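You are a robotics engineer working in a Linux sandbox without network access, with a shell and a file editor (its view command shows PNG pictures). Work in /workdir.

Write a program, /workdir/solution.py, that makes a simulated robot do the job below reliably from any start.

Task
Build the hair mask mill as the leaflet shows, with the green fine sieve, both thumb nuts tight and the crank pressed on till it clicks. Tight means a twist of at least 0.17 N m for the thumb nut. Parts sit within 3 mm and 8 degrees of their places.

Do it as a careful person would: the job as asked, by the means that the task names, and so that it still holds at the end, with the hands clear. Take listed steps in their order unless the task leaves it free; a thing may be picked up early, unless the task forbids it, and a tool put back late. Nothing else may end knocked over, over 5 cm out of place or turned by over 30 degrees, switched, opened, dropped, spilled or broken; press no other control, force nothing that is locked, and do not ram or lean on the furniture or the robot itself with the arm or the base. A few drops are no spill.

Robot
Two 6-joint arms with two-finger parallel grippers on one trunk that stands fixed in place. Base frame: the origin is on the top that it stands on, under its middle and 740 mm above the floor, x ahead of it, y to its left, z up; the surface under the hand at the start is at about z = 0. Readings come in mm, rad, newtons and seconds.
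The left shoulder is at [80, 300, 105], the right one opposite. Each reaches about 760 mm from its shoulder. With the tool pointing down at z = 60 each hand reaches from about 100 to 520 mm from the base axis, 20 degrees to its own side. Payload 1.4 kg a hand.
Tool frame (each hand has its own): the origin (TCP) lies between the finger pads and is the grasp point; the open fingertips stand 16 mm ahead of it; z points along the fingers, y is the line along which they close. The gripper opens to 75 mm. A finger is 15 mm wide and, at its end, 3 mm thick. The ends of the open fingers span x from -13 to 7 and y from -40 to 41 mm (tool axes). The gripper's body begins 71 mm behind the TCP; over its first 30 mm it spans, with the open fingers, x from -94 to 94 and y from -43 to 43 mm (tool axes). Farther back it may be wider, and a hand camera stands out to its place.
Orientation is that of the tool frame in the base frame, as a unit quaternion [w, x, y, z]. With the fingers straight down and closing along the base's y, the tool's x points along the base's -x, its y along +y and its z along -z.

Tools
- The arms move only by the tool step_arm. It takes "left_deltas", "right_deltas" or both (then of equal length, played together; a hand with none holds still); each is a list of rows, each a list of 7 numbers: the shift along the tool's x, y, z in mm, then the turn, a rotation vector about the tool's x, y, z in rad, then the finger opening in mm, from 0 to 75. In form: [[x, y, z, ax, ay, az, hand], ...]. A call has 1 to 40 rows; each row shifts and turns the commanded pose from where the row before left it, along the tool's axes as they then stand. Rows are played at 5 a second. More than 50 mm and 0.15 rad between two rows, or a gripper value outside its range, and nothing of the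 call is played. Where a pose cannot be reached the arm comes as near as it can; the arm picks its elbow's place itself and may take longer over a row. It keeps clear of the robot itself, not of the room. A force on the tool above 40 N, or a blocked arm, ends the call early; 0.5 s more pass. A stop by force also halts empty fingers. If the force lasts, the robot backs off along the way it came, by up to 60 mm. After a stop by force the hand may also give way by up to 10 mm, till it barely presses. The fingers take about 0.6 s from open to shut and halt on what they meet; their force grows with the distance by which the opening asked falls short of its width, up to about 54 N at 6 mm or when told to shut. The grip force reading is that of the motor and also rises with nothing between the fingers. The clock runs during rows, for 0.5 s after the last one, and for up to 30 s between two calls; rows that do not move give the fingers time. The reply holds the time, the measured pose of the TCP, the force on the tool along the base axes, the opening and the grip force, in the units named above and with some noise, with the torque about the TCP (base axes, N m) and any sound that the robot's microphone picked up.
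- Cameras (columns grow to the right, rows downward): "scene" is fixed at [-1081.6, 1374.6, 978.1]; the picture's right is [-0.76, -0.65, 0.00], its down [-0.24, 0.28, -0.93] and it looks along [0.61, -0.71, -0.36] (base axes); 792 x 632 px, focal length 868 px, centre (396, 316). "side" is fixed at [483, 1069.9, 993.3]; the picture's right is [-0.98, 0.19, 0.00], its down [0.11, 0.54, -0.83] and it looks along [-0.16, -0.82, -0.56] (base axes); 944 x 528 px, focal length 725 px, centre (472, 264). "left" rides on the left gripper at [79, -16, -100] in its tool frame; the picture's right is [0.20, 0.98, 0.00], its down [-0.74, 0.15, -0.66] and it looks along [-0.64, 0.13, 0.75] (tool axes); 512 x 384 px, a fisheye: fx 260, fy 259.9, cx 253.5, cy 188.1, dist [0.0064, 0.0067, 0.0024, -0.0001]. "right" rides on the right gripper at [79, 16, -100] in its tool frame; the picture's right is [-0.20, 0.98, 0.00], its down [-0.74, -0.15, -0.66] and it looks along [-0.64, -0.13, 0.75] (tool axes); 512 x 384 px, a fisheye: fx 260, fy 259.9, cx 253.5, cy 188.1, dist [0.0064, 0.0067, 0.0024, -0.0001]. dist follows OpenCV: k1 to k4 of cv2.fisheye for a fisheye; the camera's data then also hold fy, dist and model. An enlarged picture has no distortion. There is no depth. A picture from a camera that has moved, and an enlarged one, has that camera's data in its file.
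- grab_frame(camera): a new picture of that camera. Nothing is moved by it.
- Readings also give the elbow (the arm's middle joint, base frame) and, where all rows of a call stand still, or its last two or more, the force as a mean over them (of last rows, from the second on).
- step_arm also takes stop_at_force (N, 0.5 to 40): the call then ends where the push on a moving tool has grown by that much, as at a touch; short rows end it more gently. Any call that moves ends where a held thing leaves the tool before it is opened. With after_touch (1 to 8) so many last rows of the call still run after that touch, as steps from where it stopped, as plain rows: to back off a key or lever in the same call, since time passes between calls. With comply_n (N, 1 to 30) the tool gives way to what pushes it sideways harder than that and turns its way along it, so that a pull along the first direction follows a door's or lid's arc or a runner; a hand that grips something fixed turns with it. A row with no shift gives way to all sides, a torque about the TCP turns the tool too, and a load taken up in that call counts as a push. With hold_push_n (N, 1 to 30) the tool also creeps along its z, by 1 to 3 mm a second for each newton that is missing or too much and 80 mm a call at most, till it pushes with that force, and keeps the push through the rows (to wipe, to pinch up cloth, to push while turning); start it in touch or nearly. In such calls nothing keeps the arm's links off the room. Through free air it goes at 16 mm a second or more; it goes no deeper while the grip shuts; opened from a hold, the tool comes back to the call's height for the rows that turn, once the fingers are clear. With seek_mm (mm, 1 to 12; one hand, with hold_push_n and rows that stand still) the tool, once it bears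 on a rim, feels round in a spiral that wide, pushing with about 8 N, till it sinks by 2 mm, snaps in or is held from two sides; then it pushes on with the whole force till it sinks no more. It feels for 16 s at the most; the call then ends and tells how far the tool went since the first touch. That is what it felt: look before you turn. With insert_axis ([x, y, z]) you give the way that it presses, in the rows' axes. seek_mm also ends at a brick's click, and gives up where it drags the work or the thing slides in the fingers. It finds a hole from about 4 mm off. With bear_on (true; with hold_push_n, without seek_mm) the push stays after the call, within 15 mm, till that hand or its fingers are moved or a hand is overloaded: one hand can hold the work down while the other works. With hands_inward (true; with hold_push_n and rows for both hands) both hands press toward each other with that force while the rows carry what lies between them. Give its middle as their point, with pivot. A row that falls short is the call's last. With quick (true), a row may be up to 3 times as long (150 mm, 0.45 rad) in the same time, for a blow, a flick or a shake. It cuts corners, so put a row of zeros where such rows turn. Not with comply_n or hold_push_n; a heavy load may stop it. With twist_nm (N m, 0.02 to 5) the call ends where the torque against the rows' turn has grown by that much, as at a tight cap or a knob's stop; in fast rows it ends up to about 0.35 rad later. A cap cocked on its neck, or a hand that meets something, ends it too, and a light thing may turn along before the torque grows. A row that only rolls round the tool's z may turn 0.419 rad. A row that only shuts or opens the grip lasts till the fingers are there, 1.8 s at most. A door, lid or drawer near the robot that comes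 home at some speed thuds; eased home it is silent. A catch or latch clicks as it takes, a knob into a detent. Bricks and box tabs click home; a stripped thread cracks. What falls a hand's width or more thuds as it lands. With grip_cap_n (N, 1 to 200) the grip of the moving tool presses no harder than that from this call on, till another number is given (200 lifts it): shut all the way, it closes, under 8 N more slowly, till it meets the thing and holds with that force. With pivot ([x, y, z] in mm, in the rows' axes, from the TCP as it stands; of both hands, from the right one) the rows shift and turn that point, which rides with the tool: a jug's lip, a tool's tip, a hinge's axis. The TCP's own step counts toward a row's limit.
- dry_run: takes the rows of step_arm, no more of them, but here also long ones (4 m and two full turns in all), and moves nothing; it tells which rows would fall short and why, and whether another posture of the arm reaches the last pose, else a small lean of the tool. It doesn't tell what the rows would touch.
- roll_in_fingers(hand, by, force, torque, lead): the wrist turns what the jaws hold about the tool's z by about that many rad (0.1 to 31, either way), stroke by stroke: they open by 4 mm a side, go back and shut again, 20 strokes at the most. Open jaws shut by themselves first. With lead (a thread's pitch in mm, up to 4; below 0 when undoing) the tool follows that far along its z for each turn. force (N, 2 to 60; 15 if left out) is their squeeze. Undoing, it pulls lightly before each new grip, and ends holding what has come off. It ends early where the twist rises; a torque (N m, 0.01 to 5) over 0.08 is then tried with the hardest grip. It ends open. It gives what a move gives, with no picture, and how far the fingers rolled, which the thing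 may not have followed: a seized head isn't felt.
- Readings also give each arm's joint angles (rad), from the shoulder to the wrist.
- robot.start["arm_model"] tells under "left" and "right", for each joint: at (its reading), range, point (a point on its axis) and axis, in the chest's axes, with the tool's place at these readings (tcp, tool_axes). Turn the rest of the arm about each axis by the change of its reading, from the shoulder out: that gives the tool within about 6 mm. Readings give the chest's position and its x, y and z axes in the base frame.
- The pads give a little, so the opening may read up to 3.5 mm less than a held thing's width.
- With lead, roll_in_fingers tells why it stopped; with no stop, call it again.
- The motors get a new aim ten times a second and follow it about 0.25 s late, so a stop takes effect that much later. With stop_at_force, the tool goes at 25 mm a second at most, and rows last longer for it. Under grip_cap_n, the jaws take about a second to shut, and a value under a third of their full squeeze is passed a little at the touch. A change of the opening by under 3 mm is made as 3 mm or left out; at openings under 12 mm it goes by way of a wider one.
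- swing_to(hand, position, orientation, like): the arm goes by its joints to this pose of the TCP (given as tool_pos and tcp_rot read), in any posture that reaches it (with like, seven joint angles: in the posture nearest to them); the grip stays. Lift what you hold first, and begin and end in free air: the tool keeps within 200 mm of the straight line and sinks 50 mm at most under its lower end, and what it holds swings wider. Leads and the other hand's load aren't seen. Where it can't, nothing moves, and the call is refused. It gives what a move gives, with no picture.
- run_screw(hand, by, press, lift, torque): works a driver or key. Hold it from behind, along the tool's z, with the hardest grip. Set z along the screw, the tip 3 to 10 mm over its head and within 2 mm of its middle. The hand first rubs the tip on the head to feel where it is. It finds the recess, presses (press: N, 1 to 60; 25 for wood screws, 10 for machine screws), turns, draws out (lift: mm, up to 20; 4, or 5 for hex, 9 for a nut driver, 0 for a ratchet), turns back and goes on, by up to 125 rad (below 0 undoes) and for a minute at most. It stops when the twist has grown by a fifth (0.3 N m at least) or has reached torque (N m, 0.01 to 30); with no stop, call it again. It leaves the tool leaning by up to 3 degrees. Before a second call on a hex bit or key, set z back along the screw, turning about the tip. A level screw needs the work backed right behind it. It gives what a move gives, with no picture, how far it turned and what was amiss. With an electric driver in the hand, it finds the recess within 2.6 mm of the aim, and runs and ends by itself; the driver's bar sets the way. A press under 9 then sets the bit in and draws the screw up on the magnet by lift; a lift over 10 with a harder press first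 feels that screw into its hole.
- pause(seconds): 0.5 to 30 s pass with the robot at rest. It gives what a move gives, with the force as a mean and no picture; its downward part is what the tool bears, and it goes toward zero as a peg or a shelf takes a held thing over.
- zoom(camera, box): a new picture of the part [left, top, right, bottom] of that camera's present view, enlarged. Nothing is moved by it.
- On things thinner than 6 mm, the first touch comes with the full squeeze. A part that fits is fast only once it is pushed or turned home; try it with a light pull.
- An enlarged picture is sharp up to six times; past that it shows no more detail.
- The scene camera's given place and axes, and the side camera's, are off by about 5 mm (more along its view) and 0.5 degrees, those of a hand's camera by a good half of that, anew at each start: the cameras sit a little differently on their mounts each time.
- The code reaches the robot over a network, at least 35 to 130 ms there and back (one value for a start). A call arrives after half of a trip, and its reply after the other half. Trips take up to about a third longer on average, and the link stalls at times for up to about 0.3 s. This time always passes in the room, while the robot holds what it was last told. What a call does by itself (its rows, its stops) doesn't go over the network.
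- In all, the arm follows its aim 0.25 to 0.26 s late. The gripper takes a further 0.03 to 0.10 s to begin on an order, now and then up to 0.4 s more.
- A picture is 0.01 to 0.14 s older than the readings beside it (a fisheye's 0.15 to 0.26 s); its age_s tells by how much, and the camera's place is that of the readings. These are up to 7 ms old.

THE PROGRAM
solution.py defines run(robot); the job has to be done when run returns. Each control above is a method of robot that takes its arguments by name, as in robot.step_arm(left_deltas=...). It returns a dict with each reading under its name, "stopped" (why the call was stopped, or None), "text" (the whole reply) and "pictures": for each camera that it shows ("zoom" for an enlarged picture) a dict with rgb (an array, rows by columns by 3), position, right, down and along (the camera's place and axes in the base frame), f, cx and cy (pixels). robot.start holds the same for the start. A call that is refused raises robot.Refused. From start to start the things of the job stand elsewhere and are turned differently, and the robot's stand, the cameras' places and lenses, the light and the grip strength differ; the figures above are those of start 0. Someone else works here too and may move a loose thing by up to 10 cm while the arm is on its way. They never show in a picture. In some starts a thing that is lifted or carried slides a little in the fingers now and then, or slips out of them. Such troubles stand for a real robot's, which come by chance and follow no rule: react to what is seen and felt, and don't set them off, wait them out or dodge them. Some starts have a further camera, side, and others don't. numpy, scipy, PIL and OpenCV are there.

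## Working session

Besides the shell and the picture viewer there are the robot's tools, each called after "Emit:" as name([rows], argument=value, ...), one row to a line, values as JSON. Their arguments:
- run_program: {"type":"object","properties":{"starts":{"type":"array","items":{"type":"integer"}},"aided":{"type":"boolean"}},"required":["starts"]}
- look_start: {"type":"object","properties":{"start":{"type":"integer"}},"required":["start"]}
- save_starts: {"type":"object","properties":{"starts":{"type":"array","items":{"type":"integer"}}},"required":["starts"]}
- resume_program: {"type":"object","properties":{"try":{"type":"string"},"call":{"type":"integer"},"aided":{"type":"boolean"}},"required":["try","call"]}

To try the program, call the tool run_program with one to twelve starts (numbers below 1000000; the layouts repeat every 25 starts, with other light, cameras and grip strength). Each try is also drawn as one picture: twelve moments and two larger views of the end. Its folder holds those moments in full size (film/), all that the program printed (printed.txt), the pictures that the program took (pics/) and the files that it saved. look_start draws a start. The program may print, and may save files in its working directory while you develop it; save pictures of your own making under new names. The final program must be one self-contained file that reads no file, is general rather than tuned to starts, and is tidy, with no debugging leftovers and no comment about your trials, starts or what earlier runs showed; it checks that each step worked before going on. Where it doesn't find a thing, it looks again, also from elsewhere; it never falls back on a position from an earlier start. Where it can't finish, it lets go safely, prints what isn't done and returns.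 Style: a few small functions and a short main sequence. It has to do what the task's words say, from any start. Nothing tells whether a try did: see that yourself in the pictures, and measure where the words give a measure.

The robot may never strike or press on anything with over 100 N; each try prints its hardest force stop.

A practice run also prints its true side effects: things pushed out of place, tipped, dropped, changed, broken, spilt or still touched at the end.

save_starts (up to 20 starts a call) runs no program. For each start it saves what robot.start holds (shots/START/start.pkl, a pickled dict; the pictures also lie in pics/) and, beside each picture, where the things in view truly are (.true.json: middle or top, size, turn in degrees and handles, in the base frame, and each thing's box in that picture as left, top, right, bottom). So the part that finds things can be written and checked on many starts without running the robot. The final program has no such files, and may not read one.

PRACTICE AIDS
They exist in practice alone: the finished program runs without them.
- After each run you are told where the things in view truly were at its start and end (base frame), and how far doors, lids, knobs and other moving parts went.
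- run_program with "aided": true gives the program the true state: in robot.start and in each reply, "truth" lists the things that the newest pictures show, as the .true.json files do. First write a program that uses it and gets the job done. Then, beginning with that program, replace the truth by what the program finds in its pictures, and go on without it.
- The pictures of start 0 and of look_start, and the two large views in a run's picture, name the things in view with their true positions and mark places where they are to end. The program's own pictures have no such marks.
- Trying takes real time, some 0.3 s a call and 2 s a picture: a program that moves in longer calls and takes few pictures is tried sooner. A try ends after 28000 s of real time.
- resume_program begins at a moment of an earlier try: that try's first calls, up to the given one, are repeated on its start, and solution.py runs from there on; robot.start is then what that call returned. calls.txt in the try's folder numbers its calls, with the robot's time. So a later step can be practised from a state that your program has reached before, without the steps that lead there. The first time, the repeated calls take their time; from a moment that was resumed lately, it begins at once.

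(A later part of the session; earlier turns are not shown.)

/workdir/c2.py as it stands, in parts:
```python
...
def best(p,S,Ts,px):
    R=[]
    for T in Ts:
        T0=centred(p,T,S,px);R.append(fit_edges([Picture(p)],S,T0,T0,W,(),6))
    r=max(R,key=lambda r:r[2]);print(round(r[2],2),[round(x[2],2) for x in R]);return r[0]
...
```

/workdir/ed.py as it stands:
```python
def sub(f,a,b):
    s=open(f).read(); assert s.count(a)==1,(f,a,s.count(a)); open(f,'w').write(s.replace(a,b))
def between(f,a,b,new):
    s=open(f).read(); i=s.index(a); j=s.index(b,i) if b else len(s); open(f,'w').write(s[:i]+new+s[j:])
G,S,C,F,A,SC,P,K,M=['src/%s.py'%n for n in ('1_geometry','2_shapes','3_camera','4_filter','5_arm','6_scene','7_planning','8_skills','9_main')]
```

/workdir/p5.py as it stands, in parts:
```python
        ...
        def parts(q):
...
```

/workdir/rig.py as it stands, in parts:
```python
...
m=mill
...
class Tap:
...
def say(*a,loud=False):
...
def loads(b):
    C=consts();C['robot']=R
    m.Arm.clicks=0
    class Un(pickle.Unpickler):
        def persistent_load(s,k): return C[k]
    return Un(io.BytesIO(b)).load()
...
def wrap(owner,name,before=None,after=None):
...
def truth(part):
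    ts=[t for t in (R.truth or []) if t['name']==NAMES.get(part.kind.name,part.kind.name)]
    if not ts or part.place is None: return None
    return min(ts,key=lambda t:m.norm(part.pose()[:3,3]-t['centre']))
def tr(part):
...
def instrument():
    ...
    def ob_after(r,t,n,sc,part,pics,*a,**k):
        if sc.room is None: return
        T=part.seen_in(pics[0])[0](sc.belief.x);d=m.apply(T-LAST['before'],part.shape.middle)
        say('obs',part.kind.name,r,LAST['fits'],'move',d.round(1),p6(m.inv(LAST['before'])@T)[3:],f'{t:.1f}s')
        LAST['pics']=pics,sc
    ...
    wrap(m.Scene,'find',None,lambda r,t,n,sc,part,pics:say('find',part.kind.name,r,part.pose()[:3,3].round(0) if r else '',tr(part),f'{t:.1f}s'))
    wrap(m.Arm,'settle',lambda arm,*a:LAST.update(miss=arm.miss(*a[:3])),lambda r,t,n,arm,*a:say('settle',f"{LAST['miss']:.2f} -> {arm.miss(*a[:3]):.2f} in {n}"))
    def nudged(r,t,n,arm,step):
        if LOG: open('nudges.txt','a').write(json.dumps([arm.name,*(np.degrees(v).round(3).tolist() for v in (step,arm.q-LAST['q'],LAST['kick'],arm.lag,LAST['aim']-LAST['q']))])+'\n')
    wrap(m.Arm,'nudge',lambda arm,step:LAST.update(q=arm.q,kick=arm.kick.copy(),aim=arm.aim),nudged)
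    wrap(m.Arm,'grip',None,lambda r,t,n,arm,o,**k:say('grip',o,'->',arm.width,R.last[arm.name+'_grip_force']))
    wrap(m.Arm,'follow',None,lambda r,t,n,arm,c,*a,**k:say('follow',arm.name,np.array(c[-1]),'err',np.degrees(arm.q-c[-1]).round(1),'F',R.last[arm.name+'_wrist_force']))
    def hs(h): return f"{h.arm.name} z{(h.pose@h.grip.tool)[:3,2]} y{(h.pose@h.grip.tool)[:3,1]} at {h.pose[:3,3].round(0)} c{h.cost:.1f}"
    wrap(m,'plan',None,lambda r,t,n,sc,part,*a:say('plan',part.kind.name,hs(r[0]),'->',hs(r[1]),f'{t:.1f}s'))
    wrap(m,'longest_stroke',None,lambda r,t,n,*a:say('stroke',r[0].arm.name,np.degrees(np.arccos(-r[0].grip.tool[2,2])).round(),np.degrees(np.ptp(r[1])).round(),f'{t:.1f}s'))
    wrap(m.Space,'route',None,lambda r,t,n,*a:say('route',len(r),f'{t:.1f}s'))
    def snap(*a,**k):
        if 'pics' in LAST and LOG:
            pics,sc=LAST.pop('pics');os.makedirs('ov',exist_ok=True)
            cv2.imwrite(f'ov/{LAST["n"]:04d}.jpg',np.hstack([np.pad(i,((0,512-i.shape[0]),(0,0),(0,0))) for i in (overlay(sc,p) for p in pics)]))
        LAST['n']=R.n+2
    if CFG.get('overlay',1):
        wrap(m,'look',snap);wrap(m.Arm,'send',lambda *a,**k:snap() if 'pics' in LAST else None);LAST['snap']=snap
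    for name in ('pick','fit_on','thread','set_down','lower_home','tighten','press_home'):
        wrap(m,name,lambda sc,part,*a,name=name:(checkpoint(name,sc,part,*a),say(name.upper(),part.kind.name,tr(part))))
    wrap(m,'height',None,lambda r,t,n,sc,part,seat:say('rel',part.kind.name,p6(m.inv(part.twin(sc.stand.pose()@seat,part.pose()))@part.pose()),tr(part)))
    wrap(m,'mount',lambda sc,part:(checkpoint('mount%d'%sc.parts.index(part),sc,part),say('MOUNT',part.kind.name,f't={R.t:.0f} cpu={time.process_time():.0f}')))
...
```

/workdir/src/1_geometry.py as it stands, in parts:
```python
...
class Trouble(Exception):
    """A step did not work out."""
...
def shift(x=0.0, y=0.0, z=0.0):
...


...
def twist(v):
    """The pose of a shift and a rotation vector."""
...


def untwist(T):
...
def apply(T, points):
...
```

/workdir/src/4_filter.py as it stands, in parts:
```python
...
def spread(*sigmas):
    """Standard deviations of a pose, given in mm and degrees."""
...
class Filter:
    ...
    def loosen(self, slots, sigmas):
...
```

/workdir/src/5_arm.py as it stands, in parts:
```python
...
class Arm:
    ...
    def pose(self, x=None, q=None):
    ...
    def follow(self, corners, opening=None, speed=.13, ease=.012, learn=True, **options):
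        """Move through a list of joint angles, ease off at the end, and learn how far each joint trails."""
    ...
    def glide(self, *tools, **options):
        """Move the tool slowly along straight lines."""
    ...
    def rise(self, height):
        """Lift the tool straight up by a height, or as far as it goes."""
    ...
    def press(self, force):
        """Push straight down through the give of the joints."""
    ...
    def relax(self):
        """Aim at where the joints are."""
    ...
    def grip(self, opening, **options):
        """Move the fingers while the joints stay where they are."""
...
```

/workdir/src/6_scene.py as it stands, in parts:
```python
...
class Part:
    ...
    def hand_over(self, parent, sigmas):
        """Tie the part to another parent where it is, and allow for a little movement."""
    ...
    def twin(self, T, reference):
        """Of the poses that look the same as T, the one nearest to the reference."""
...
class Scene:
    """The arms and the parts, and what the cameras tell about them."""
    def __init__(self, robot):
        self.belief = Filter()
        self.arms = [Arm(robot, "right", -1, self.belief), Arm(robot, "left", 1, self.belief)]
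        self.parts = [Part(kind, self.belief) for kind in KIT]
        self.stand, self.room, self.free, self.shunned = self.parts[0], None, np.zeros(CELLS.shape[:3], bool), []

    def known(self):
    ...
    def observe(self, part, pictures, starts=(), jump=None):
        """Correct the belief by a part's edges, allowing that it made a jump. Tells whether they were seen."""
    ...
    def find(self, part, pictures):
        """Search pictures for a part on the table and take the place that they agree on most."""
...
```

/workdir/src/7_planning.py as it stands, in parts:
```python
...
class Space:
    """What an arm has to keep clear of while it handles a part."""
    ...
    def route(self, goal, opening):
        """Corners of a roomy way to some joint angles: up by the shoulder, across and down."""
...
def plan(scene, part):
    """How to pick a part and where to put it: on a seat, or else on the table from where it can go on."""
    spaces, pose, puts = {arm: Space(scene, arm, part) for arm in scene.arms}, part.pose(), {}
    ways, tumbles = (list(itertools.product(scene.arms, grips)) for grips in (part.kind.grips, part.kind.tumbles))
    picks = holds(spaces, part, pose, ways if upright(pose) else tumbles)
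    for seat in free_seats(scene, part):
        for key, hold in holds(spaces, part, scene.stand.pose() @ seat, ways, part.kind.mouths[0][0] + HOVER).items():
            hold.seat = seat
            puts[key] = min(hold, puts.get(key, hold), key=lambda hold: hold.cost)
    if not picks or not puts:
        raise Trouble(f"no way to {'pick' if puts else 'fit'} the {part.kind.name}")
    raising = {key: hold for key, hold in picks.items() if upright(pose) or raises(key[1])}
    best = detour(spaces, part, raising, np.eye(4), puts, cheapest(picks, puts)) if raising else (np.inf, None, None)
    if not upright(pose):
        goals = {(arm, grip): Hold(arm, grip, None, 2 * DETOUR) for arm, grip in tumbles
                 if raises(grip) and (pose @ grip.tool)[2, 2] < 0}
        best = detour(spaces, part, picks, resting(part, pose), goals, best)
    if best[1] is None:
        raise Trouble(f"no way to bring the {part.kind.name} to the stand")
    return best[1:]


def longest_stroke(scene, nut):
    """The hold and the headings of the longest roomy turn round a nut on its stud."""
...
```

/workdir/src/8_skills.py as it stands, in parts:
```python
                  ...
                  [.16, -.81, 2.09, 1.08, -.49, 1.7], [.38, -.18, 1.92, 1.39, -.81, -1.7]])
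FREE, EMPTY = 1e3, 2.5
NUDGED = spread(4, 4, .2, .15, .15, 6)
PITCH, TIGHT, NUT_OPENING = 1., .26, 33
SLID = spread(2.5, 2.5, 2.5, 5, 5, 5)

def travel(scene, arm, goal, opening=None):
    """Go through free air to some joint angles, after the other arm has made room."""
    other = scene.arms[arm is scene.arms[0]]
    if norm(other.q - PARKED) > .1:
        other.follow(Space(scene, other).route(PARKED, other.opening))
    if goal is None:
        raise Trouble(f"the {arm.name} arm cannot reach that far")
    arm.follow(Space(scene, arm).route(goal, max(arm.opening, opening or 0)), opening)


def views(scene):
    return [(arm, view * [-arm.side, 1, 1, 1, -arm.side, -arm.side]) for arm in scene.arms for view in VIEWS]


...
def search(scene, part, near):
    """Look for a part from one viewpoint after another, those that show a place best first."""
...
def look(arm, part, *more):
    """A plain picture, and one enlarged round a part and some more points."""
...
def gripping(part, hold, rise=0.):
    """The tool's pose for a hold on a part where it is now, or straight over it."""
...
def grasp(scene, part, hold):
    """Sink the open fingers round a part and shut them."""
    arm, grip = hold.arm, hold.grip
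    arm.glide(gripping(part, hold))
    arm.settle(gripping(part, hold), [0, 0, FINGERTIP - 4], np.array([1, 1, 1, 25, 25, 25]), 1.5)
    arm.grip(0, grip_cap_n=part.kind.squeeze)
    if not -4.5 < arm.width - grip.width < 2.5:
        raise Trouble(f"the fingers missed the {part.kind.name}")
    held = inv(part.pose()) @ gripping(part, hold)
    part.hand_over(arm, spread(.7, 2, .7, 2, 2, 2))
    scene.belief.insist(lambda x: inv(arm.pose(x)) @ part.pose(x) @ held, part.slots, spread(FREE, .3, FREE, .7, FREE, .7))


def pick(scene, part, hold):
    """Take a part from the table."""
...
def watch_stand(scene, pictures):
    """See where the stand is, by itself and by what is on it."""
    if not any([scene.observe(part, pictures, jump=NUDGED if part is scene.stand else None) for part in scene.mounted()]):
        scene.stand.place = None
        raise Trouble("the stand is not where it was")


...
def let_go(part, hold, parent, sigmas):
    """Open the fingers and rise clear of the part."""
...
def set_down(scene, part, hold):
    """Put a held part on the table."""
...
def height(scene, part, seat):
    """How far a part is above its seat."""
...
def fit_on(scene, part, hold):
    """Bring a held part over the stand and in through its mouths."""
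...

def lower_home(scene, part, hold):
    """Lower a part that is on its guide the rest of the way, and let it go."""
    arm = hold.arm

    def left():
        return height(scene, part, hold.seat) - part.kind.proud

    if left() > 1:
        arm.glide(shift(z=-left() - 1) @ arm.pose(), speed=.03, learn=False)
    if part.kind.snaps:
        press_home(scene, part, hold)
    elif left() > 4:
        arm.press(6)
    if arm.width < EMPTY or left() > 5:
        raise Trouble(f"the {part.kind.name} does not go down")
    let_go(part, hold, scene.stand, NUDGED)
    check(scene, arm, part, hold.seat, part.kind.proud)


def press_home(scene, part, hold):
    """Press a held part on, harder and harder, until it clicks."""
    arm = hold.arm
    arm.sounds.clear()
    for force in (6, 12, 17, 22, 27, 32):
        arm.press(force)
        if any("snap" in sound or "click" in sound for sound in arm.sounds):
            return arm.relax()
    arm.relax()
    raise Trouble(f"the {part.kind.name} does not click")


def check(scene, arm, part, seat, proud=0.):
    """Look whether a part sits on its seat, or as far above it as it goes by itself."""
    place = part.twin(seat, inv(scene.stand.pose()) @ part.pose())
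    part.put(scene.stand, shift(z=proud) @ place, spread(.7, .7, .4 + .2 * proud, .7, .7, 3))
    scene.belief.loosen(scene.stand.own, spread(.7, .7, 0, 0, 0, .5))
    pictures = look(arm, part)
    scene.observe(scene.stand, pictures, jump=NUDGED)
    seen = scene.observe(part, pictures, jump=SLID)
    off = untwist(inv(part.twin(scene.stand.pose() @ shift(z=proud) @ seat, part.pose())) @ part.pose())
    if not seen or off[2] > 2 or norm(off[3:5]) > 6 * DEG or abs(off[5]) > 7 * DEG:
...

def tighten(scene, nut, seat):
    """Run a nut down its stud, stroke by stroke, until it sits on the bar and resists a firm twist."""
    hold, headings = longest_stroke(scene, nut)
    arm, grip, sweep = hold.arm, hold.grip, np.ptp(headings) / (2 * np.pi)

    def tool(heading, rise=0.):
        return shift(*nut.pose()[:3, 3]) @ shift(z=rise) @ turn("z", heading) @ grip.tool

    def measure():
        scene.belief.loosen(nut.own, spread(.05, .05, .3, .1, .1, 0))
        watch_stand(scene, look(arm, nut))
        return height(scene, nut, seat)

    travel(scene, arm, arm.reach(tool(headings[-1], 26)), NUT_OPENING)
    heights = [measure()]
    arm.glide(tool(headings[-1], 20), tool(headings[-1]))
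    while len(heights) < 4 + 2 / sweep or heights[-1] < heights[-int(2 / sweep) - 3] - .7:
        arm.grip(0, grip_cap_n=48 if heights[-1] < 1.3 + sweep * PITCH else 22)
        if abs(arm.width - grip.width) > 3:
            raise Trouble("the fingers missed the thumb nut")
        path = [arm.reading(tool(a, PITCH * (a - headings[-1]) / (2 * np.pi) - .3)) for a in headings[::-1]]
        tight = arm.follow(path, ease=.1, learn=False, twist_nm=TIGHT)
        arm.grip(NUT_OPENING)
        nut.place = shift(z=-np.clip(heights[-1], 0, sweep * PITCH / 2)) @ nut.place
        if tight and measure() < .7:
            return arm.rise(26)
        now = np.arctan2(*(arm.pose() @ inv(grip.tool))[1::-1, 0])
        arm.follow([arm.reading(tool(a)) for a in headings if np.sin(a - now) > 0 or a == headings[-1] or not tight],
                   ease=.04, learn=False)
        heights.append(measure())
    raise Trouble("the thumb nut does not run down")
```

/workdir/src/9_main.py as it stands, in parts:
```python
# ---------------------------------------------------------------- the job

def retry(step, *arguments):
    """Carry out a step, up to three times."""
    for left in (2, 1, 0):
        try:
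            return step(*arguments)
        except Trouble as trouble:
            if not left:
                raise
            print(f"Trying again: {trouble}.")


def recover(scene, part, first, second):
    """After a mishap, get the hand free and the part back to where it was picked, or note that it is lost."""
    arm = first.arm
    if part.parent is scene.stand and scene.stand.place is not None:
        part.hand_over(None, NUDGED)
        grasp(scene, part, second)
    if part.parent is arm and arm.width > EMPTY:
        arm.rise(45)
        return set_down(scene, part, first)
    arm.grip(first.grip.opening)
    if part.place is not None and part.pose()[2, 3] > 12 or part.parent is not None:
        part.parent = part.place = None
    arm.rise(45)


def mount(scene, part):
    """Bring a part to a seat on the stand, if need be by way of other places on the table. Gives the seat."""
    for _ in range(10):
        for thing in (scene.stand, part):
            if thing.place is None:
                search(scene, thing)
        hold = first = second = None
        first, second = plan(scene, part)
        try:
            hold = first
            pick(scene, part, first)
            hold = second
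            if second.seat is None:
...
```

```bash
cd /workdir; cat > /tmp/e.py <<'E'
from ed import *
between(K,"def travel(","def views(",'''def park(scene, arm):
    if norm(arm.q - PARKED) > .1:
        arm.follow(Space(scene, arm).route(PARKED, arm.opening))


def travel(scene, arm, goal, opening=None):
    """Go through free air to some joint angles, after the other arm has made room."""
    if goal is None:
        raise Trouble(f"the {arm.name} arm cannot reach that far")
    park(scene, scene.arms[arm is scene.arms[0]])
    arm.follow(Space(scene, arm).route(goal, max(arm.opening, opening or 0)), opening)


''')
sub(K,'''        scene.stand.place = None
        raise Trouble("the stand is not where it was")''','''        scene.find(scene.stand, pictures)
        raise Trouble("the stand is not where it was")''')
sub(K,"""    held = inv(part.pose()) @ gripping(part, hold)
""","""    held, arm.sounds = inv(part.pose()) @ gripping(part, hold), []
""")
between(K,"def lower_home(","def tighten(",'''def lower_home(scene, part, hold):
    """Lower a part that is on its guide the rest of the way, and let it go."""
    arm = hold.arm

    def left():
        return height(scene, part, hold.seat) - part.kind.proud

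    if left() > 1:
        arm.glide(shift(z=-left() - 1) @ arm.pose(), speed=.03, learn=False)
    if part.kind.snaps:
        return press_home(scene, part, hold)
    if left() > 4:
        arm.press(6)
    if left() > 4:
        raise Trouble(f"the {part.kind.name} does not go down")
    let_go(part, hold, scene.stand, NUDGED)
    if not seated(scene, arm, part, hold.seat):
        raise Trouble(f"the {part.kind.name} does not sit on its seat")


def press_home(scene, part, hold):
    """Press a held part on, harder and harder, until it clicks, and let it go."""
    for force in (7, 13, 18, 23, 28, 32):
        hold.arm.press(force)
        if any("snap" in sound or "click" in sound for sound in hold.arm.sounds):
            let_go(part, hold, scene.stand, NUDGED)
            if not seated(scene, hold.arm, part, hold.seat):
                print(f"The {part.kind.name} has clicked, but was not seen to sit straight.")
            return
    hold.arm.relax()
    raise Trouble(f"the {part.kind.name} does not click")


def seated(scene, arm, part, seat):
    """Look whether a part sits on its seat, or as far above it as it goes by itself."""
    proud = part.kind.proud
    place = part.twin(shift(z=proud) @ seat, inv(scene.stand.pose()) @ part.pose())
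    part.put(scene.stand, place, spread(.7, .7, .4 + .2 * proud, .7, .7, 3))
    scene.belief.loosen(scene.stand.own, spread(.7, .7, 0, 0, 0, .5))
    pictures = look(arm, part)
    scene.observe(scene.stand, pictures, jump=NUDGED)
    seen = scene.observe(part, pictures, jump=SLID)
    off = untwist(inv(part.twin(scene.stand.pose() @ place, part.pose())) @ part.pose())
    return seen and off[2] < 2 and norm(off[3:]) < (7 + proud) * DEG


''')
sub(K,"""    heights = [measure()]
""","""    heights, stops = [measure()], 0
""")
sub(K,"""        if tight and measure() < .7:
            return arm.rise(26)""","""        stops = stops + 1 if tight else 0
        if stops > 1 and heights[-1] < 1.5:
            return arm.rise(26)""")
sub(K,'''"""Run a nut down its stud, stroke by stroke, until it sits on the bar and resists a firm twist."""''','''"""Run a nut down its stud, stroke by stroke, until it sits on the bar and twice resists a firm twist."""''')
sub(SC,"""        self.stand, self.room, self.free, self.shunned = self.parts[0], None, np.zeros(CELLS.shape[:3], bool), []
""","""        self.stand, self.shunned = self.parts[0], []
        self.room, self.free = cKDTree([[0, 0, -99]]), np.zeros(CELLS.shape[:3], bool)
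""")
open(M,'w').write('''# ---------------------------------------------------------------- the job

def retry(step, *arguments):
    """Carry out a step, up to three times."""
    for left in (2, 1, 0):
        try:
            return step(*arguments)
        except Trouble as trouble:
            if not left:
                raise
            print(f"Trying again: {trouble}.")


def recover(scene, part, first, second):
    """After a mishap, get the part back to where it was picked, or note that it is lost, and free the hand."""
    arm = first.arm
    if part.parent is scene.stand:
        with contextlib.suppress(Trouble):
            grasp(scene, part, second)
    if part.parent is arm and arm.width > EMPTY:
        arm.rise(45)
        return set_down(scene, part, first)
    if part.parent is not None:
        part.parent = part.place = None
    arm.grip(first.grip.opening)
    arm.rise(45)


def move(scene, part, first, second):
    """Pick a part and put it on a seat or on the table. Tells whether it sits on a seat."""
    hold = first
    try:
        pick(scene, part, first)
        hold = second
        if second.seat is None:
            set_down(scene, part, second)
        else:
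            fit_on(scene, part, second)
            lower_home(scene, part, second)
        return second.seat is not None
    except Trouble as trouble:
        print(f"Trying again: {trouble}.")
        if hold.arm.width > EMPTY or part.parent is None:
            scene.shunned.append((hold.arm, hold.pose @ hold.grip.tool))
        retry(recover, scene, part, first, second)
        return False


def mount(scene, part):
    """Bring a part to a seat on the stand, if need be by way of other places on the table. Gives the seat."""
    near = WORKPLACE
    for _ in range(12):
        for thing in (scene.stand, part):
            if thing.place is None:
                retry(search, scene, thing, near)
        near, holds = part.pose()[:3, 3], plan(scene, part)
        if holds is None:
            part.place = None
        elif move(scene, part, *holds):
            return holds[1].seat
    raise Trouble(f"the {part.kind.name} could not be fitted")


def fasten(scene, nut, seat):
    """Tighten a nut; after a mishap the hand comes off it again."""
    if scene.stand.place is None:
        search(scene, scene.stand, WORKPLACE)
    hold, headings = longest_stroke(scene, nut)
    try:
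        tighten(scene, nut, seat, hold, headings)
    finally:
        hold.arm.grip(NUT_OPENING)
        hold.arm.rise(26)


def withdraw(scene, arm):
    """Put down what a hand still holds, and park it."""
    for part in scene.known():
        if part.parent is arm:
            with contextlib.suppress(Trouble):
                arm.glide(shift(z=-apply(part.pose(), part.shape.points)[:, 2].min()) @ arm.pose(), stop_at_force=15)
            arm.grip(arm.width + 15)
            part.hand_over(None, NUDGED)
            arm.rise(60)
    park(scene, arm)


def run(robot):
    scene = Scene(robot)
    todo = scene.parts[1:]
    try:
        retry(survey, scene)
        while todo:
            seat = mount(scene, todo[0])
            if todo[0].kind is THUMB_NUT:
                retry(fasten, scene, todo[0], seat)
            todo.pop(0)
    except (Trouble, robot.Refused) as trouble:
        print(f"Stopped: {trouble}.")
    for arm in scene.arms:
        with contextlib.suppress(Trouble):
            retry(withdraw, scene, arm)
    print(f"Not done: {', '.join(part.kind.name for part in todo)}." if todo else "The mill is built.")
''')
sub(K,"def tighten(scene, nut, seat):","def tighten(scene, nut, seat, hold, headings):")
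sub(K,"""    hold, headings = longest_stroke(scene, nut)
    arm, grip, sweep""","""    arm, grip, sweep""")
sub(K,"""        arm.grip(NUT_OPENING)
        nut.place = shift(z=-np.clip(heights[-1], 0, sweep * PITCH / 2)) @ nut.place
        stops = stops + 1 if tight else 0
        if stops > 1 and heights[-1] < 1.5:
            return arm.rise(26)
""","""        stops = stops + 1 if tight else 0
        if stops > 1 and heights[-1] < 1.5:
            return
        arm.grip(NUT_OPENING)
        nut.place = shift(z=-np.clip(heights[-1], 0, sweep * PITCH / 2)) @ nut.place
""")
sub(K,"FREE, EMPTY = 1e3, 2.5\n","WORKPLACE = np.array([300., -100, 0])\nFREE, EMPTY = 1e3, 2.5\n")
sub(P,'''    """How to pick a part and where to put it: on a seat, or else on the table from where it can go on."""''','''    """How to pick a part and where to put it: on a seat, or else on the table from where it can go on. Or None."""''')
sub(P,'''        raise Trouble(f"no way to {'pick' if puts else 'fit'} the {part.kind.name}")
''','''        return None
''')
sub(P,'''    if best[1] is None:
        raise Trouble(f"no way to bring the {part.kind.name} to the stand")
    return best[1:]''','''    return best[1] and best[1:]''')
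# rig
sub('rig.py',"    m.Arm.clicks=0\n","")
sub('rig.py',"        if sc.room is None: return\n","        if sc.room.n<2: return\n")
sub('rig.py',"""say('plan',part.kind.name,hs(r[0]),'->',hs(r[1]),f'{t:.1f}s'))""","""say('plan',part.kind.name,*((hs(r[0]),'->',hs(r[1])) if r else ['NONE']),f'{t:.1f}s'))""")
sub('rig.py',"for name in ('pick','fit_on','thread','set_down','lower_home','tighten','press_home'):","for name in ('pick','fit_on','thread','set_down','lower_home','fasten','press_home','recover','search'):")
sub('rig.py',"""CFG={}
""","""    wrap(m,'seated',None,lambda r,t,n,sc,arm,part,seat:(say('SEATED',r),m.height(sc,part,seat)))
    m.print=lambda *a:say('>>',*a,loud=True)
    if CFG.get('skip'):
        def skip(sc,nut,seat):
            r=m.longest_stroke(sc,nut)
        m.fasten=skip
CFG={}
""")
E
PYTHONPATH=. python /tmp/e.py; sed -n '/^def tighten/,$p' src/8_skills.py; cat p2.py
```

```text
def tighten(scene, nut, seat, hold, headings):
    """Run a nut down its stud, stroke by stroke, until it sits on the bar and twice resists a firm twist."""
    arm, grip, sweep = hold.arm, hold.grip, np.ptp(headings) / (2 * np.pi)

    def tool(heading, rise=0.):
        return shift(*nut.pose()[:3, 3]) @ shift(z=rise) @ turn("z", heading) @ grip.tool

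    def measure():
        scene.belief.loosen(nut.own, spread(.05, .05, .3, .1, .1, 0))
        watch_stand(scene, look(arm, nut))
        return height(scene, nut, seat)

    travel(scene, arm, arm.reach(tool(headings[-1], 26)), NUT_OPENING)
    heights, stops = [measure()], 0
    arm.glide(tool(headings[-1], 20), tool(headings[-1]))
    while len(heights) < 4 + 2 / sweep or heights[-1] < heights[-int(2 / sweep) - 3] - .7:
        arm.grip(0, grip_cap_n=48 if heights[-1] < 1.3 + sweep * PITCH else 22)
        if abs(arm.width - grip.width) > 3:
            raise Trouble("the fingers missed the thumb nut")
        path = [arm.reading(tool(a, PITCH * (a - headings[-1]) / (2 * np.pi) - .3)) for a in headings[::-1]]
        tight = arm.follow(path, ease=.1, learn=False, twist_nm=TIGHT)
        stops = stops + 1 if tight else 0
        if stops > 1 and heights[-1] < 1.5:
            return
        arm.grip(NUT_OPENING)
        nut.place = shift(z=-np.clip(heights[-1], 0, sweep * PITCH / 2)) @ nut.place
        now = np.arctan2(*(arm.pose() @ inv(grip.tool))[1::-1, 0])
        arm.follow([arm.reading(tool(a)) for a in headings if np.sin(a - now) > 0 or a == headings[-1] or not tight],
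                   ease=.04, learn=False)
        heights.append(measure())
    raise Trouble("the thumb nut does not run down")
# offline: survey from logs, then plan every part
import rig,pickle,sys,time,os
from rig import *
class Fake:
    n=0;truth=None
    def __init__(s,st): s.start=pickle.load(open(f'shots/{st}/start.pkl','rb'))
    def swing_to(s,**k): return s.start
def scene_of(st):
    rig.R=Fake(st)
    if os.path.exists(f'sc{st}.pkl'): return loads(open(f'sc{st}.pkl','rb').read())
    sc=m.Scene(rig.R);P=[]
    for l in pickle.load(open(f'runs/014_start{st}/log.pkl','rb')):
        a=sc.arms[l['side']>0];a.q=l['q'];a.width=l['w'];a.mount=l['mount'];p=m.Picture(l['data'],a)
        P.append(p) if l['tag']=='survey' else sc.meet_fingers(p)
    sc.balance(P)
    for p in sc.parts: sc.find(p,P)
    sc.carve(P)
    for a in sc.arms: a.q=m.PARKED
    open(f'sc{st}.pkl','wb').write(dumps(sc));return sc
if __name__=='__main__':
  def hs(h): return f"{h.arm.name[0]} lean{np.degrees(np.arccos(-(h.pose@h.grip.tool)[2,2])):.0f} at {h.pose[:2,3].round(0)} c{h.cost:.1f}"
  for st in map(int,sys.argv[1:]):
    sc=scene_of(st);print('==',st,sc.stand.pose()[:3,3])
    for part in sc.parts[1:]:
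        for k in range(4):
            t=time.process_time()
            try: a,b=m.plan(sc,part)
            except m.Trouble as e: print(part.kind.name,e,part.pose()[:3,3]);part.put(sc.stand,m.free_seats(sc,part)[0],m.ON_TABLE);break
            if b.seat is None or a.cost+b.cost>4 or k: print(f'{part.kind.name:12s}',hs(a),'->',hs(b),f'{time.process_time()-t:.1f}s',m.upright(b.pose))
            if b.seat is not None:
                part.put(sc.stand,m.inv(sc.stand.pose())@b.pose,m.ON_TABLE)
                if part.kind is m.THUMB_NUT:
                    h,hd=m.longest_stroke(sc,part);print('  stroke',h.arm.name,np.degrees(np.arccos(-h.grip.tool[2,2])).round(),np.degrees(np.ptp(hd)).round(),round(h.cost,1))
                break
            part.put(None,b.pose@m.inv(b.grip.tilt) if b.grip.tilt is not None and m.upright(b.pose) else b.pose,m.ON_TABLE)
```

```bash
cd /workdir; export OMP_NUM_THREADS=1; echo '{"skip":1,"keep":0}' > cfg.json; rm -f sc*.pkl; sed -i 's/    def swing_to(s,\*\*k): return s.start/    Refused=KeyError\n    def swing_to(s,**k): return s.start/' p2.py; timeout 500 python p2.py 22
```

```text
== 22 [233.52 -97.84   0.09]
hopper       r lean0 at [ 297. -295.] c2.6 -> r lean0 at [234. -98.] c2.2 0.1s True
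  stroke right 10.0 182.0 -25.7
  stroke right 10.0 182.0 -25.2
crank        l lean34 at [90. 25.] c0.4 -> l lean38 at [140. 101.] c0.1 0.4s True
crank        r lean20 at [140. 101.] c0.2 -> r lean20 at [234. -98.] c1.3 0.1s True
```

Emit:
run_program(starts=[103,105,109,112], aided=true)

```text
start 103: the program ran to its end; ended at 587 s after 398 calls; force stops 0; side effects: none; picture: runs/026_start103/film.png
truly, at the start (base frame, mm): catch cup middle [125.0, -530.0, 29.0], turned 61.0 degrees; mill hopper middle [376.0, -555.0, 23.0], turned 88.0 degrees; fine sieve middle [120.0, -634.0, 13.0], turned -141.0 degrees; mill paddle middle [205.0, -341.0, 36.0], turned -87.0 degrees; bridge bar middle [471.0, -493.0, 5.0], turned 103.0 degrees; spacer ring middle [272.0, -549.0, 5.0], turned 75.0 degrees; thumb nut middle [326.0, -120.0, 7.0], turned -152.0 degrees; thumb nut middle [191.0, -248.0, 7.0], turned -158.0 degrees; crank middle [431.0, -156.0, 10.0], turned -138.0 degrees; brush frame middle [423.0, 303.0, 4.0], turned 2.0 degrees; mill stand middle [331.0, -302.0, 70.0], turned -90.0 degrees; brush cushion middle [283.0, 303.0, 6.0], turned -5.0 degrees; green comb row middle [411.0, 169.0, 21.0], turned -90.0 degrees; blue comb row middle [411.0, 133.0, 21.0], turned -90.0 degrees; red comb row middle [411.0, 97.0, 21.0], turned -90.0 degrees; brush back middle [291.0, 112.0, 16.0], turned -90.0 degrees
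truly, at the end (base frame, mm): catch cup middle [330.0, -302.0, 43.0], turned -140.0 degrees; mill hopper middle [330.0, -303.0, 97.0], turned -90.0 degrees; fine sieve middle [331.0, -303.0, 90.0], turned -144.0 degrees; mill paddle middle [328.0, -302.0, 116.0], turned -93.0 degrees; bridge bar middle [331.0, -303.0, 125.0], turned -90.0 degrees; spacer ring middle [331.0, -303.0, 135.0], turned 123.0 degrees; thumb nut middle [331.0, -242.0, 143.0], turned -169.0 degrees; thumb nut middle [331.0, -362.0, 143.0], turned -34.0 degrees; crank middle [331.0, -320.0, 159.0], turned -91.0 degrees; brush cushion middle [283.0, 303.0, 6.0], turned -5.0 degrees; mill stand middle [331.0, -302.0, 70.0], turned -90.0 degrees; coarse sieve middle [266.0, -452.0, 13.0], turned -90.0 degrees; brush back middle [291.0, 112.0, 16.0], turned -90.0 degrees; brush frame middle [423.0, 303.0, 4.0], turned 2.0 degrees; green comb row middle [411.0, 169.0, 21.0], turned -90.0 degrees; blue comb row middle [411.0, 133.0, 21.0], turned -90.0 degrees
 160  >> Trying again: the paddle does not sit on its seat.
 398 >> The mill is built.
 398 calls 398 pics 190 t 587 wall 1180 cpu 87

start 105: the program ran to its end; ended at 725 s after 517 calls; force stops 0; side effects: none; picture: runs/026_start105/film.png
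truly, at the start (base frame, mm): catch cup middle [347.0, -347.0, 29.0], turned -127.0 degrees; mill hopper middle [28.0, -126.0, 23.0], turned -171.0 degrees; fine sieve middle [280.0, -197.0, 13.0], turned -53.0 degrees; mill paddle middle [155.0, -262.0, 36.0], turned -177.0 degrees; bridge bar middle [432.0, 11.0, 5.0], turned -101.0 degrees; spacer ring middle [360.0, -277.0, 5.0], turned 167.0 degrees; thumb nut middle [276.0, 233.0, 7.0], turned 24.0 degrees; thumb nut middle [186.0, 184.0, 7.0], turned 130.0 degrees; crank middle [432.0, 287.0, 10.0], turned -54.0 degrees; thumb screw middle [346.0, 348.0, 16.0], turned -90.0 degrees; yellow comb row middle [361.0, 411.0, 21.0], turned -90.0 degrees; red comb row middle [361.0, 447.0, 21.0], turned -90.0 degrees; blue comb row middle [361.0, 483.0, 21.0], turned -90.0 degrees; green comb row middle [361.0, 519.0, 21.0], turned -90.0 degrees; brush back middle [241.0, 462.0, 16.0], turned -90.0 degrees; leaflet middle [583.0, -72.0, 133.0], turned -90.0 degrees
truly, at the end (base frame, mm): catch cup middle [281.0, 49.0, 43.0], turned -32.0 degrees; mill hopper middle [281.0, 47.0, 97.0], turned -90.0 degrees; fine sieve middle [281.0, 47.0, 90.0], turned -12.0 degrees; mill paddle middle [277.0, 48.0, 116.0], turned -92.0 degrees; bridge bar middle [281.0, 48.0, 125.0], turned -90.0 degrees; spacer ring middle [281.0, 47.0, 135.0], turned 160.0 degrees; thumb nut middle [281.0, 108.0, 143.0], turned 14.0 degrees; thumb nut middle [281.0, -12.0, 143.0], turned 86.0 degrees; crank middle [281.0, 30.0, 159.0], turned -90.0 degrees; thumb screw middle [346.0, 348.0, 16.0], turned -90.0 degrees; brush back middle [241.0, 462.0, 16.0], turned -90.0 degrees; yellow comb row middle [361.0, 411.0, 21.0], turned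 -90.0 degrees; coarse sieve middle [216.0, -102.0, 13.0], turned -90.0 degrees; red comb row middle [361.0, 447.0, 21.0], turned -90.0 degrees; blue comb row middle [361.0, 483.0, 21.0], turned -90.0 degrees; green comb row middle [361.0, 519.0, 21.0], turned -90.0 degrees
  50  >> Trying again: the right arm cannot reach that far.
  70  >> Trying again: the right arm cannot reach that far.
 517 >> The mill is built.
 517 calls 517 pics 198 t 725 wall 1372 cpu 91

start 109: the program ran to its end; ended at 890 s after 654 calls; force stops 0; side effects: none; picture: runs/026_start109/film.png
truly, at the start (base frame, mm): catch cup middle [119.0, 0.0, 29.0], turned 74.0 degrees; mill hopper middle [251.0, -305.0, 23.0], turned -11.0 degrees; fine sieve middle [228.0, 107.0, 13.0], turned -73.0 degrees; mill paddle middle [409.0, -427.0, 36.0], turned 124.0 degrees; bridge bar middle [364.0, -27.0, 5.0], turned -101.0 degrees; spacer ring middle [312.0, -172.0, 5.0], turned -144.0 degrees; thumb nut middle [67.0, -142.0, 7.0], turned -130.0 degrees; thumb nut middle [193.0, 180.0, 7.0], turned -153.0 degrees; crank middle [304.0, 162.0, 10.0], turned 98.0 degrees; yellow comb row middle [311.0, 311.0, 21.0], turned -90.0 degrees; red comb row middle [311.0, 347.0, 21.0], turned -90.0 degrees; thumb screw middle [296.0, 248.0, 16.0], turned -90.0 degrees; blue comb row middle [311.0, 383.0, 21.0], turned -90.0 degrees; green comb row middle [311.0, 419.0, 21.0], turned -90.0 degrees; leaflet middle [534.0, 418.0, 133.0], turned -90.0 degrees; leaflet middle [512.0, -140.0, 133.0], turned -89.0 degrees
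truly, at the end (base frame, mm): catch cup middle [231.0, -51.0, 43.0], turned 85.0 degrees; mill hopper middle [232.0, -52.0, 97.0], turned 90.0 degrees; fine sieve middle [232.0, -52.0, 90.0], turned -72.0 degrees; mill paddle middle [229.0, -52.0, 116.0], turned -91.0 degrees; bridge bar middle [232.0, -52.0, 125.0], turned -90.0 degrees; spacer ring middle [232.0, -53.0, 135.0], turned -167.0 degrees; thumb nut middle [231.0, -112.0, 143.0], turned -117.0 degrees; thumb nut middle [231.0, 8.0, 143.0], turned 164.0 degrees; crank middle [232.0, -70.0, 159.0], turned -89.0 degrees; thumb screw middle [296.0, 248.0, 16.0], turned -90.0 degrees; brush back middle [191.0, 362.0, 16.0], turned -90.0 degrees; yellow comb row middle [311.0, 311.0, 21.0], turned -90.0 degrees; red comb row middle [311.0, 347.0, 21.0], turned -90.0 degrees; blue comb row middle [311.0, 383.0, 21.0], turned -90.0 degrees; green comb row middle [311.0, 419.0, 21.0], turned -90.0 degrees; coarse sieve middle [166.0, -202.0, 13.0], turned -90.0 degrees
 145  >> Trying again: the hopper does not go on.
 193  >> Trying again: the stand is not where it was.
 297  >> Trying again: the paddle does not sit on its seat.
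 345  >> Trying again: the paddle does not sit on its seat.
 396  >> Trying again: the paddle does not sit on its seat.
 522  >> Trying again: the left arm was stopped: out of reach.
 527  >> Trying again: the left arm was stopped: out of reach.
 654 >> The mill is built.
 654 calls 654 pics 286 t 890 wall 1860 cpu 134

start 112: the program ran to its end; ended at 203 s after 83 calls; force stops 0; side effects: none; picture: runs/026_start112/film.png
truly, at the start (base frame, mm): catch cup middle [236.0, -353.0, 29.0], turned 83.0 degrees; mill hopper middle [344.0, -197.0, 23.0], turned -17.0 degrees; fine sieve middle [126.0, -75.0, 13.0], turned -5.0 degrees; mill paddle middle [105.0, -172.0, 36.0], turned -171.0 degrees; bridge bar middle [225.0, 230.0, 5.0], turned 143.0 degrees; spacer ring middle [303.0, -343.0, 5.0], turned -136.0 degrees; thumb nut middle [428.0, 56.0, 7.0], turned -124.0 degrees; thumb nut middle [121.0, 35.0, 7.0], turned -78.0 degrees; crank middle [358.0, 232.0, 10.0], turned 168.0 degrees; thumb screw middle [346.0, 348.0, 16.0], turned -90.0 degrees; yellow comb row middle [361.0, 411.0, 21.0], turned -90.0 degrees; red comb row middle [361.0, 447.0, 21.0], turned -90.0 degrees; blue comb row middle [361.0, 483.0, 21.0], turned -90.0 degrees; leaflet middle [566.0, -119.0, 133.0], turned -91.0 degrees; green comb row middle [361.0, 519.0, 21.0], turned -90.0 degrees; brush back middle [241.0, 462.0, 16.0], turned -90.0 degrees
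truly, at the end (base frame, mm): catch cup middle [159.0, -300.0, 29.0], turned 83.0 degrees; mill hopper middle [344.0, -197.0, 23.0], turned -17.0 degrees; fine sieve middle [126.0, -75.0, 13.0], turned -5.0 degrees; mill paddle middle [105.0, -172.0, 36.0], turned -171.0 degrees; bridge bar middle [225.0, 230.0, 5.0], turned 143.0 degrees; spacer ring middle [303.0, -343.0, 5.0], turned -136.0 degrees; thumb nut middle [428.0, 56.0, 7.0], turned -124.0 degrees; thumb nut middle [121.0, 35.0, 7.0], turned -78.0 degrees; crank middle [358.0, 232.0, 10.0], turned 168.0 degrees; thumb screw middle [346.0, 348.0, 16.0], turned -90.0 degrees; yellow comb row middle [361.0, 411.0, 21.0], turned -90.0 degrees; brush back middle [241.0, 462.0, 16.0], turned -90.0 degrees; red comb row middle [361.0, 447.0, 21.0], turned -90.0 degrees; blue comb row middle [361.0, 483.0, 21.0], turned -90.0 degrees; mill stand middle [281.0, 48.0, 70.0], turned -90.0 degrees; green comb row middle [361.0, 519.0, 21.0], turned -90.0 degrees
  41  >> Trying again: the cup is not where it was.
  46  >> Trying again: the right arm was stopped: stopped in row 19 (right hand): the arm was blocked; the commanded pose is now the measured one.
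  54  >> Trying again: the right arm was stopped: out of reach.
  60  >> Trying again: the left arm was stopped: out of reach.
  64  >> Trying again: the left arm was stopped: out of reach.
  70  >> Trying again: the right arm was stopped: out of reach.
  75  >> Trying again: the left arm was stopped: out of reach.
  76  >> Trying again: the left arm was stopped: out of reach.
  77  >> Trying again: the left arm was stopped: out of reach.
  78 >> Stopped: the left arm was stopped: out of reach.
  79 >> Not done: cup, hopper, fine sieve, paddle, bridge bar, thumb nut, thumb nut, spacer ring, crank.
  79 calls 79 pics 20 t 203 wall 276 cpu 31
```

```bash
cd /workdir; cut -c1-250 runs/026_start112/log.txt | sed -n 14,100p
```

```text
  29 follow left [ 0.14 -0.06  1.73  1.24 -0.58 -1.93] err [ 0.1 -0.2  0.3  0.2  0.   0. ] F [-0.5, -0.9, -4.4]
  31 follow left [-0.42 -0.36  1.98  1.38 -0.56 -1.92] err [-0.1 -0.8  0.5 -0.2  0.  -0.1] F [4.0, 0.5, 3.1]
  33 follow left [-0.16 -0.81  2.09  1.08  0.49 -1.7 ] err [ 0.3 -0.6  0.3 -0.5 -0.8  0.2] F [-0.9, -3.3, 3.4]
  36 follow left [-0.38 -0.18  1.92  1.39  0.81  1.7 ] err [ 0.1  0.1  0.4 -0.2 -0.3  0.1] F [-3.3, 4.6, -5.0]
  38 follow left [ 0.  -0.6  1.4  1.4  0.   0. ] err [-0.2 -0.6 -0.3  0.   0.1 -0.3] F [0.4, -0.9, -4.3]
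  38 find stand True [276.  49.   0.] true [281.0, 48.0, 70.0] y-90.0 t0 2.8s
  38 find cup True [ 236. -354.   -0.] true [236.0, -353.0, 29.0] y83.0 t0 0.8s
  38 find hopper True [ 343. -195.   -0.] true [344.0, -197.0, 23.0] y-17.0 t0 1.8s
  38 find fine sieve True [123. -75.   0.] true [126.0, -75.0, 13.0] y-5.0 t0 1.9s
  38 find paddle True [ 103. -176.    0.] true [105.0, -172.0, 36.0] y-171.0 t0 1.4s
  38 find bridge bar True [219. 232.  -0.] true [225.0, 230.0, 5.0] y143.0 t0 0.7s
  38 find thumb nut True [117.  35.  -0.] true [121.0, 35.0, 7.0] y-78.0 t0 1.5s
  38 find thumb nut True [424.  61.  -0.] true [428.0, 56.0, 7.0] y-124.0 t0 1.4s
  38 find spacer ring True [ 306. -343.   -0.] true [303.0, -343.0, 5.0] y-136.0 t0 1.2s
  38 find crank True [366. 214.  10.] true [358.0, 232.0, 10.0] y168.0 t90 2.5s
  38 MOUNT cup t=95 cpu=19
  38  plan cup right z[-0.03 -0.34 -0.94] y[ 0.99 -0.1   0.  ] at [ 238. -354.   -0.] c0.5 -> right z[ 0.17  0.3  -0.94] y[-0.87  0.49  0.  ] at [277.  50.  15.] c0.3 0.8s
  38  PICK cup true [236.0, -353.0, 29.0] y83.0 t0
  38   route 3 0.5s
  39   follow right [-0.2  -0.31  2.22  1.24 -0.33  1.49] err [-0.4 -0.1  0.2 -0.4 -0.1 -0.2] F [0.5, 0.7, 3.2]
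  41   obs cup False [0.03, 0.04] move [0. 0. 0.] [0. 0. 0.] 0.3s
  41    obs cup True [0.74] move [ 3.4 -1.1 -1.9] [-0.2 -0.1 -7. ] 0.0s
  41    obs cup False [0.0] move [0. 0. 0.] [0. 0. 0.] 0.0s
  41   find cup True [ 162. -301.    0.] true [159.0, -300.0, 29.0] y83.0 t0 0.1s
  41  TROUBLE in pick the cup is not where it was
  41  >> Trying again: the cup is not where it was.
  41  RECOVER cup true [159.0, -300.0, 29.0] y83.0 t0
  43   grip 75 -> 74.5 0.0
  44   follow right [-0.21 -0.32  2.05  1.41 -0.33  1.49] err [0.2 0.1 0.2 0.1 0.  0. ] F [-5.0, 0.3, -4.4]
  44  plan cup right z[-0.32  0.33 -0.89] y[ 0.72  0.69 -0.  ] at [ 162. -301.    0.] c3.4 -> right z[ 0.45  0.01 -0.89] y[ 0.02 -1.   -0.  ] at [277.  50.  15.] c1.2 0.9s
  44  PICK cup true [159.0, -300.0, 29.0] y83.0 t0
  44   route 3 0.5s
  45     !! step_arm ['the right forearm leant on something, up to 14 N', 'stops so far: 1', 'stopped in row 19 (right hand): the arm was blocked; the commanded pose is now the measured one'] ['the right forearm leant on something, up to 14 N', 'stop
  46     !! swing_to ['stops so far: 1'] ['stops so far']
  46    TROUBLE in send the right arm was stopped: stopped in row 19 (right hand): the arm was blocked; the commanded pose is now the measured one
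  46  >> Trying again: the right arm was stopped: stopped in row 19 (right hand): the arm was blocked; the commanded pose is now the measured one.
  46  RECOVER cup true [159.0, -300.0, 29.0] y83.0 t0
  47     !! step_arm ['stops so far: 1'] ['stops so far']
  48     !! step_arm ['stops so far: 1'] ['stops so far']
  48   grip 75 -> 74.5 0.2
  49     !! step_arm ['stops so far: 1'] ['stops so far']
  49   follow right [-0.42 -0.51  2.14  1.53  0.18  0.36] err [ 0.3 -0.2  0.2 -0.4 -0.5  0.5] F [-0.6, -0.6, -3.8]
  49  plan cup right z[-0. -0. -1.] y[ 0.72  0.69 -0.  ] at [ 162. -301.    0.] c2.7 -> right z[ 0.  0. -1.] y[-0.96 -0.27 -0.  ] at [277.  50.  15.] c2.8 0.9s
  49  PICK cup true [159.0, -300.0, 29.0] y83.0 t0
  49   route 3 0.3s
  50     !! step_arm ['stops so far: 1'] ['stops so far']
  50   follow right [-0.24 -0.51  2.35  1.34  0.01  0.59] err [-0.9  0.5 -0.8  0.5  0.6 -0.9] F [-0.5, -2.7, 3.2]
  52   obs cup True [0.66, 0.68] move [-1.  -0.5 -0.6] [-0.1 -0.3 -1.5] 0.3s
  53     !! step_arm ["right hand out of reach, approached as far as the arm can: row 2 (row 2: the arm would meet the robot's body; short by 8.0 mm and 0.0 rad)", 'stops so far: 1'] ['stops so far']
  54     !! swing_to ['stops so far: 1'] ['stops so far']
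  54    TROUBLE in send the right arm was stopped: out of reach
  54  >> Trying again: the right arm was stopped: out of reach.
  54  RECOVER cup true [159.0, -300.0, 29.0] y83.0 t0
  55     !! step_arm ['stops so far: 1'] ['stops so far']
  56     !! step_arm ['stops so far: 1'] ['stops so far']
  56   grip 75 -> 74.5 0.1
  57     !! step_arm ['stops so far: 1'] ['stops so far']
  57   follow right [-0.25 -0.52  2.16  1.51  0.03  0.57] err [-0.1 -0.4  0.3 -0.2  0.  -0. ] F [-1.1, 0.2, -4.7]
  57  plan cup left z[-0.19 -0.62 -0.76] y[ 0.95 -0.3   0.  ] at [ 160. -301.    0.] c1.0 -> left z[ 0.17 -0.62 -0.77] y[0.97 0.26 0.  ] at [ 210. -245.    0.] c1.0 1.4s
  57  PICK cup true [159.0, -300.0, 29.0] y83.0 t0
  57   route 3 0.3s
  58     !! step_arm ['stops so far: 1'] ['stops so far']
  58   follow right [ 0.  -0.6  1.4  1.4  0.   0. ] err [ 1.3  0.4 -0.4 -0.1 -1.3  0.6] F [0.2, -0.6, -2.5]
  58   route 3 0.7s
  59     !! step_arm ['left hand out of reach, approached as far as the arm can: row 24 (row 24: the arm would meet the other arm; short by 10.0 mm and 0.017 rad)', 'stops so far: 1'] ['stops so far']
  60     !! swing_to ['stops so far: 1'] ['stops so far']
  60    TROUBLE in send the left arm was stopped: out of reach
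  60  >> Trying again: the left arm was stopped: out of reach.
  60  RECOVER cup true [159.0, -300.0, 29.0] y83.0 t0
  61     !! step_arm ['stops so far: 1'] ['stops so far']
  62     !! step_arm ['stops so far: 1'] ['stops so far']
  62   grip 75 -> 75.1 0.0
  63     !! step_arm ['left hand out of reach, approached as far as the arm can: row 2 (row 2: the arm would meet the other arm; short by 3.0 mm and 0.0 rad)', 'stops so far: 1'] ['stops so far']
  64     !! swing_to ['stops so far: 1'] ['stops so far']
  64    TROUBLE in send the left arm was stopped: out of reach
  64  >> Trying again: the left arm was stopped: out of reach.
  64  RECOVER cup true [159.0, -300.0, 29.0] y83.0 t0
  65     !! step_arm ['stops so far: 1'] ['stops so far']
  66     !! step_arm ['stops so far: 1'] ['stops so far']
  66   grip 75 -> 75.1 0.0
  67     !! step_arm ['stops so far: 1'] ['stops so far']
  67   follow left [-1.2   0.96  0.32  1.16 -0.32  0.41] err [-0.  -2.8  4.8 -2.9  0.1 -0. ] F [-2.9, 7.2, -2.8]
  67  plan cup right z[ 0.09  0.14 -0.99] y[-0.84  0.54 -0.  ] at [ 160. -301.    0.] c11.1 -> right z[ 0.04  0.17 -0.98] y[-0.97  0.24  0.  ] at [277.  50.  15.] c0.1 0.9s
  67  PICK cup true [159.0, -300.0, 29.0] y83.0 t0
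  67   route 3 0.5s
  68     !! step_arm ['stops so far: 1'] ['stops so far']
  68   follow left [ 0.  -0.6  1.4  1.4  0.   0. ] err [ 0.7 -0.3  0.2  0.  -0.1  0.3] F [1.4, -0.9, 4.2]
```

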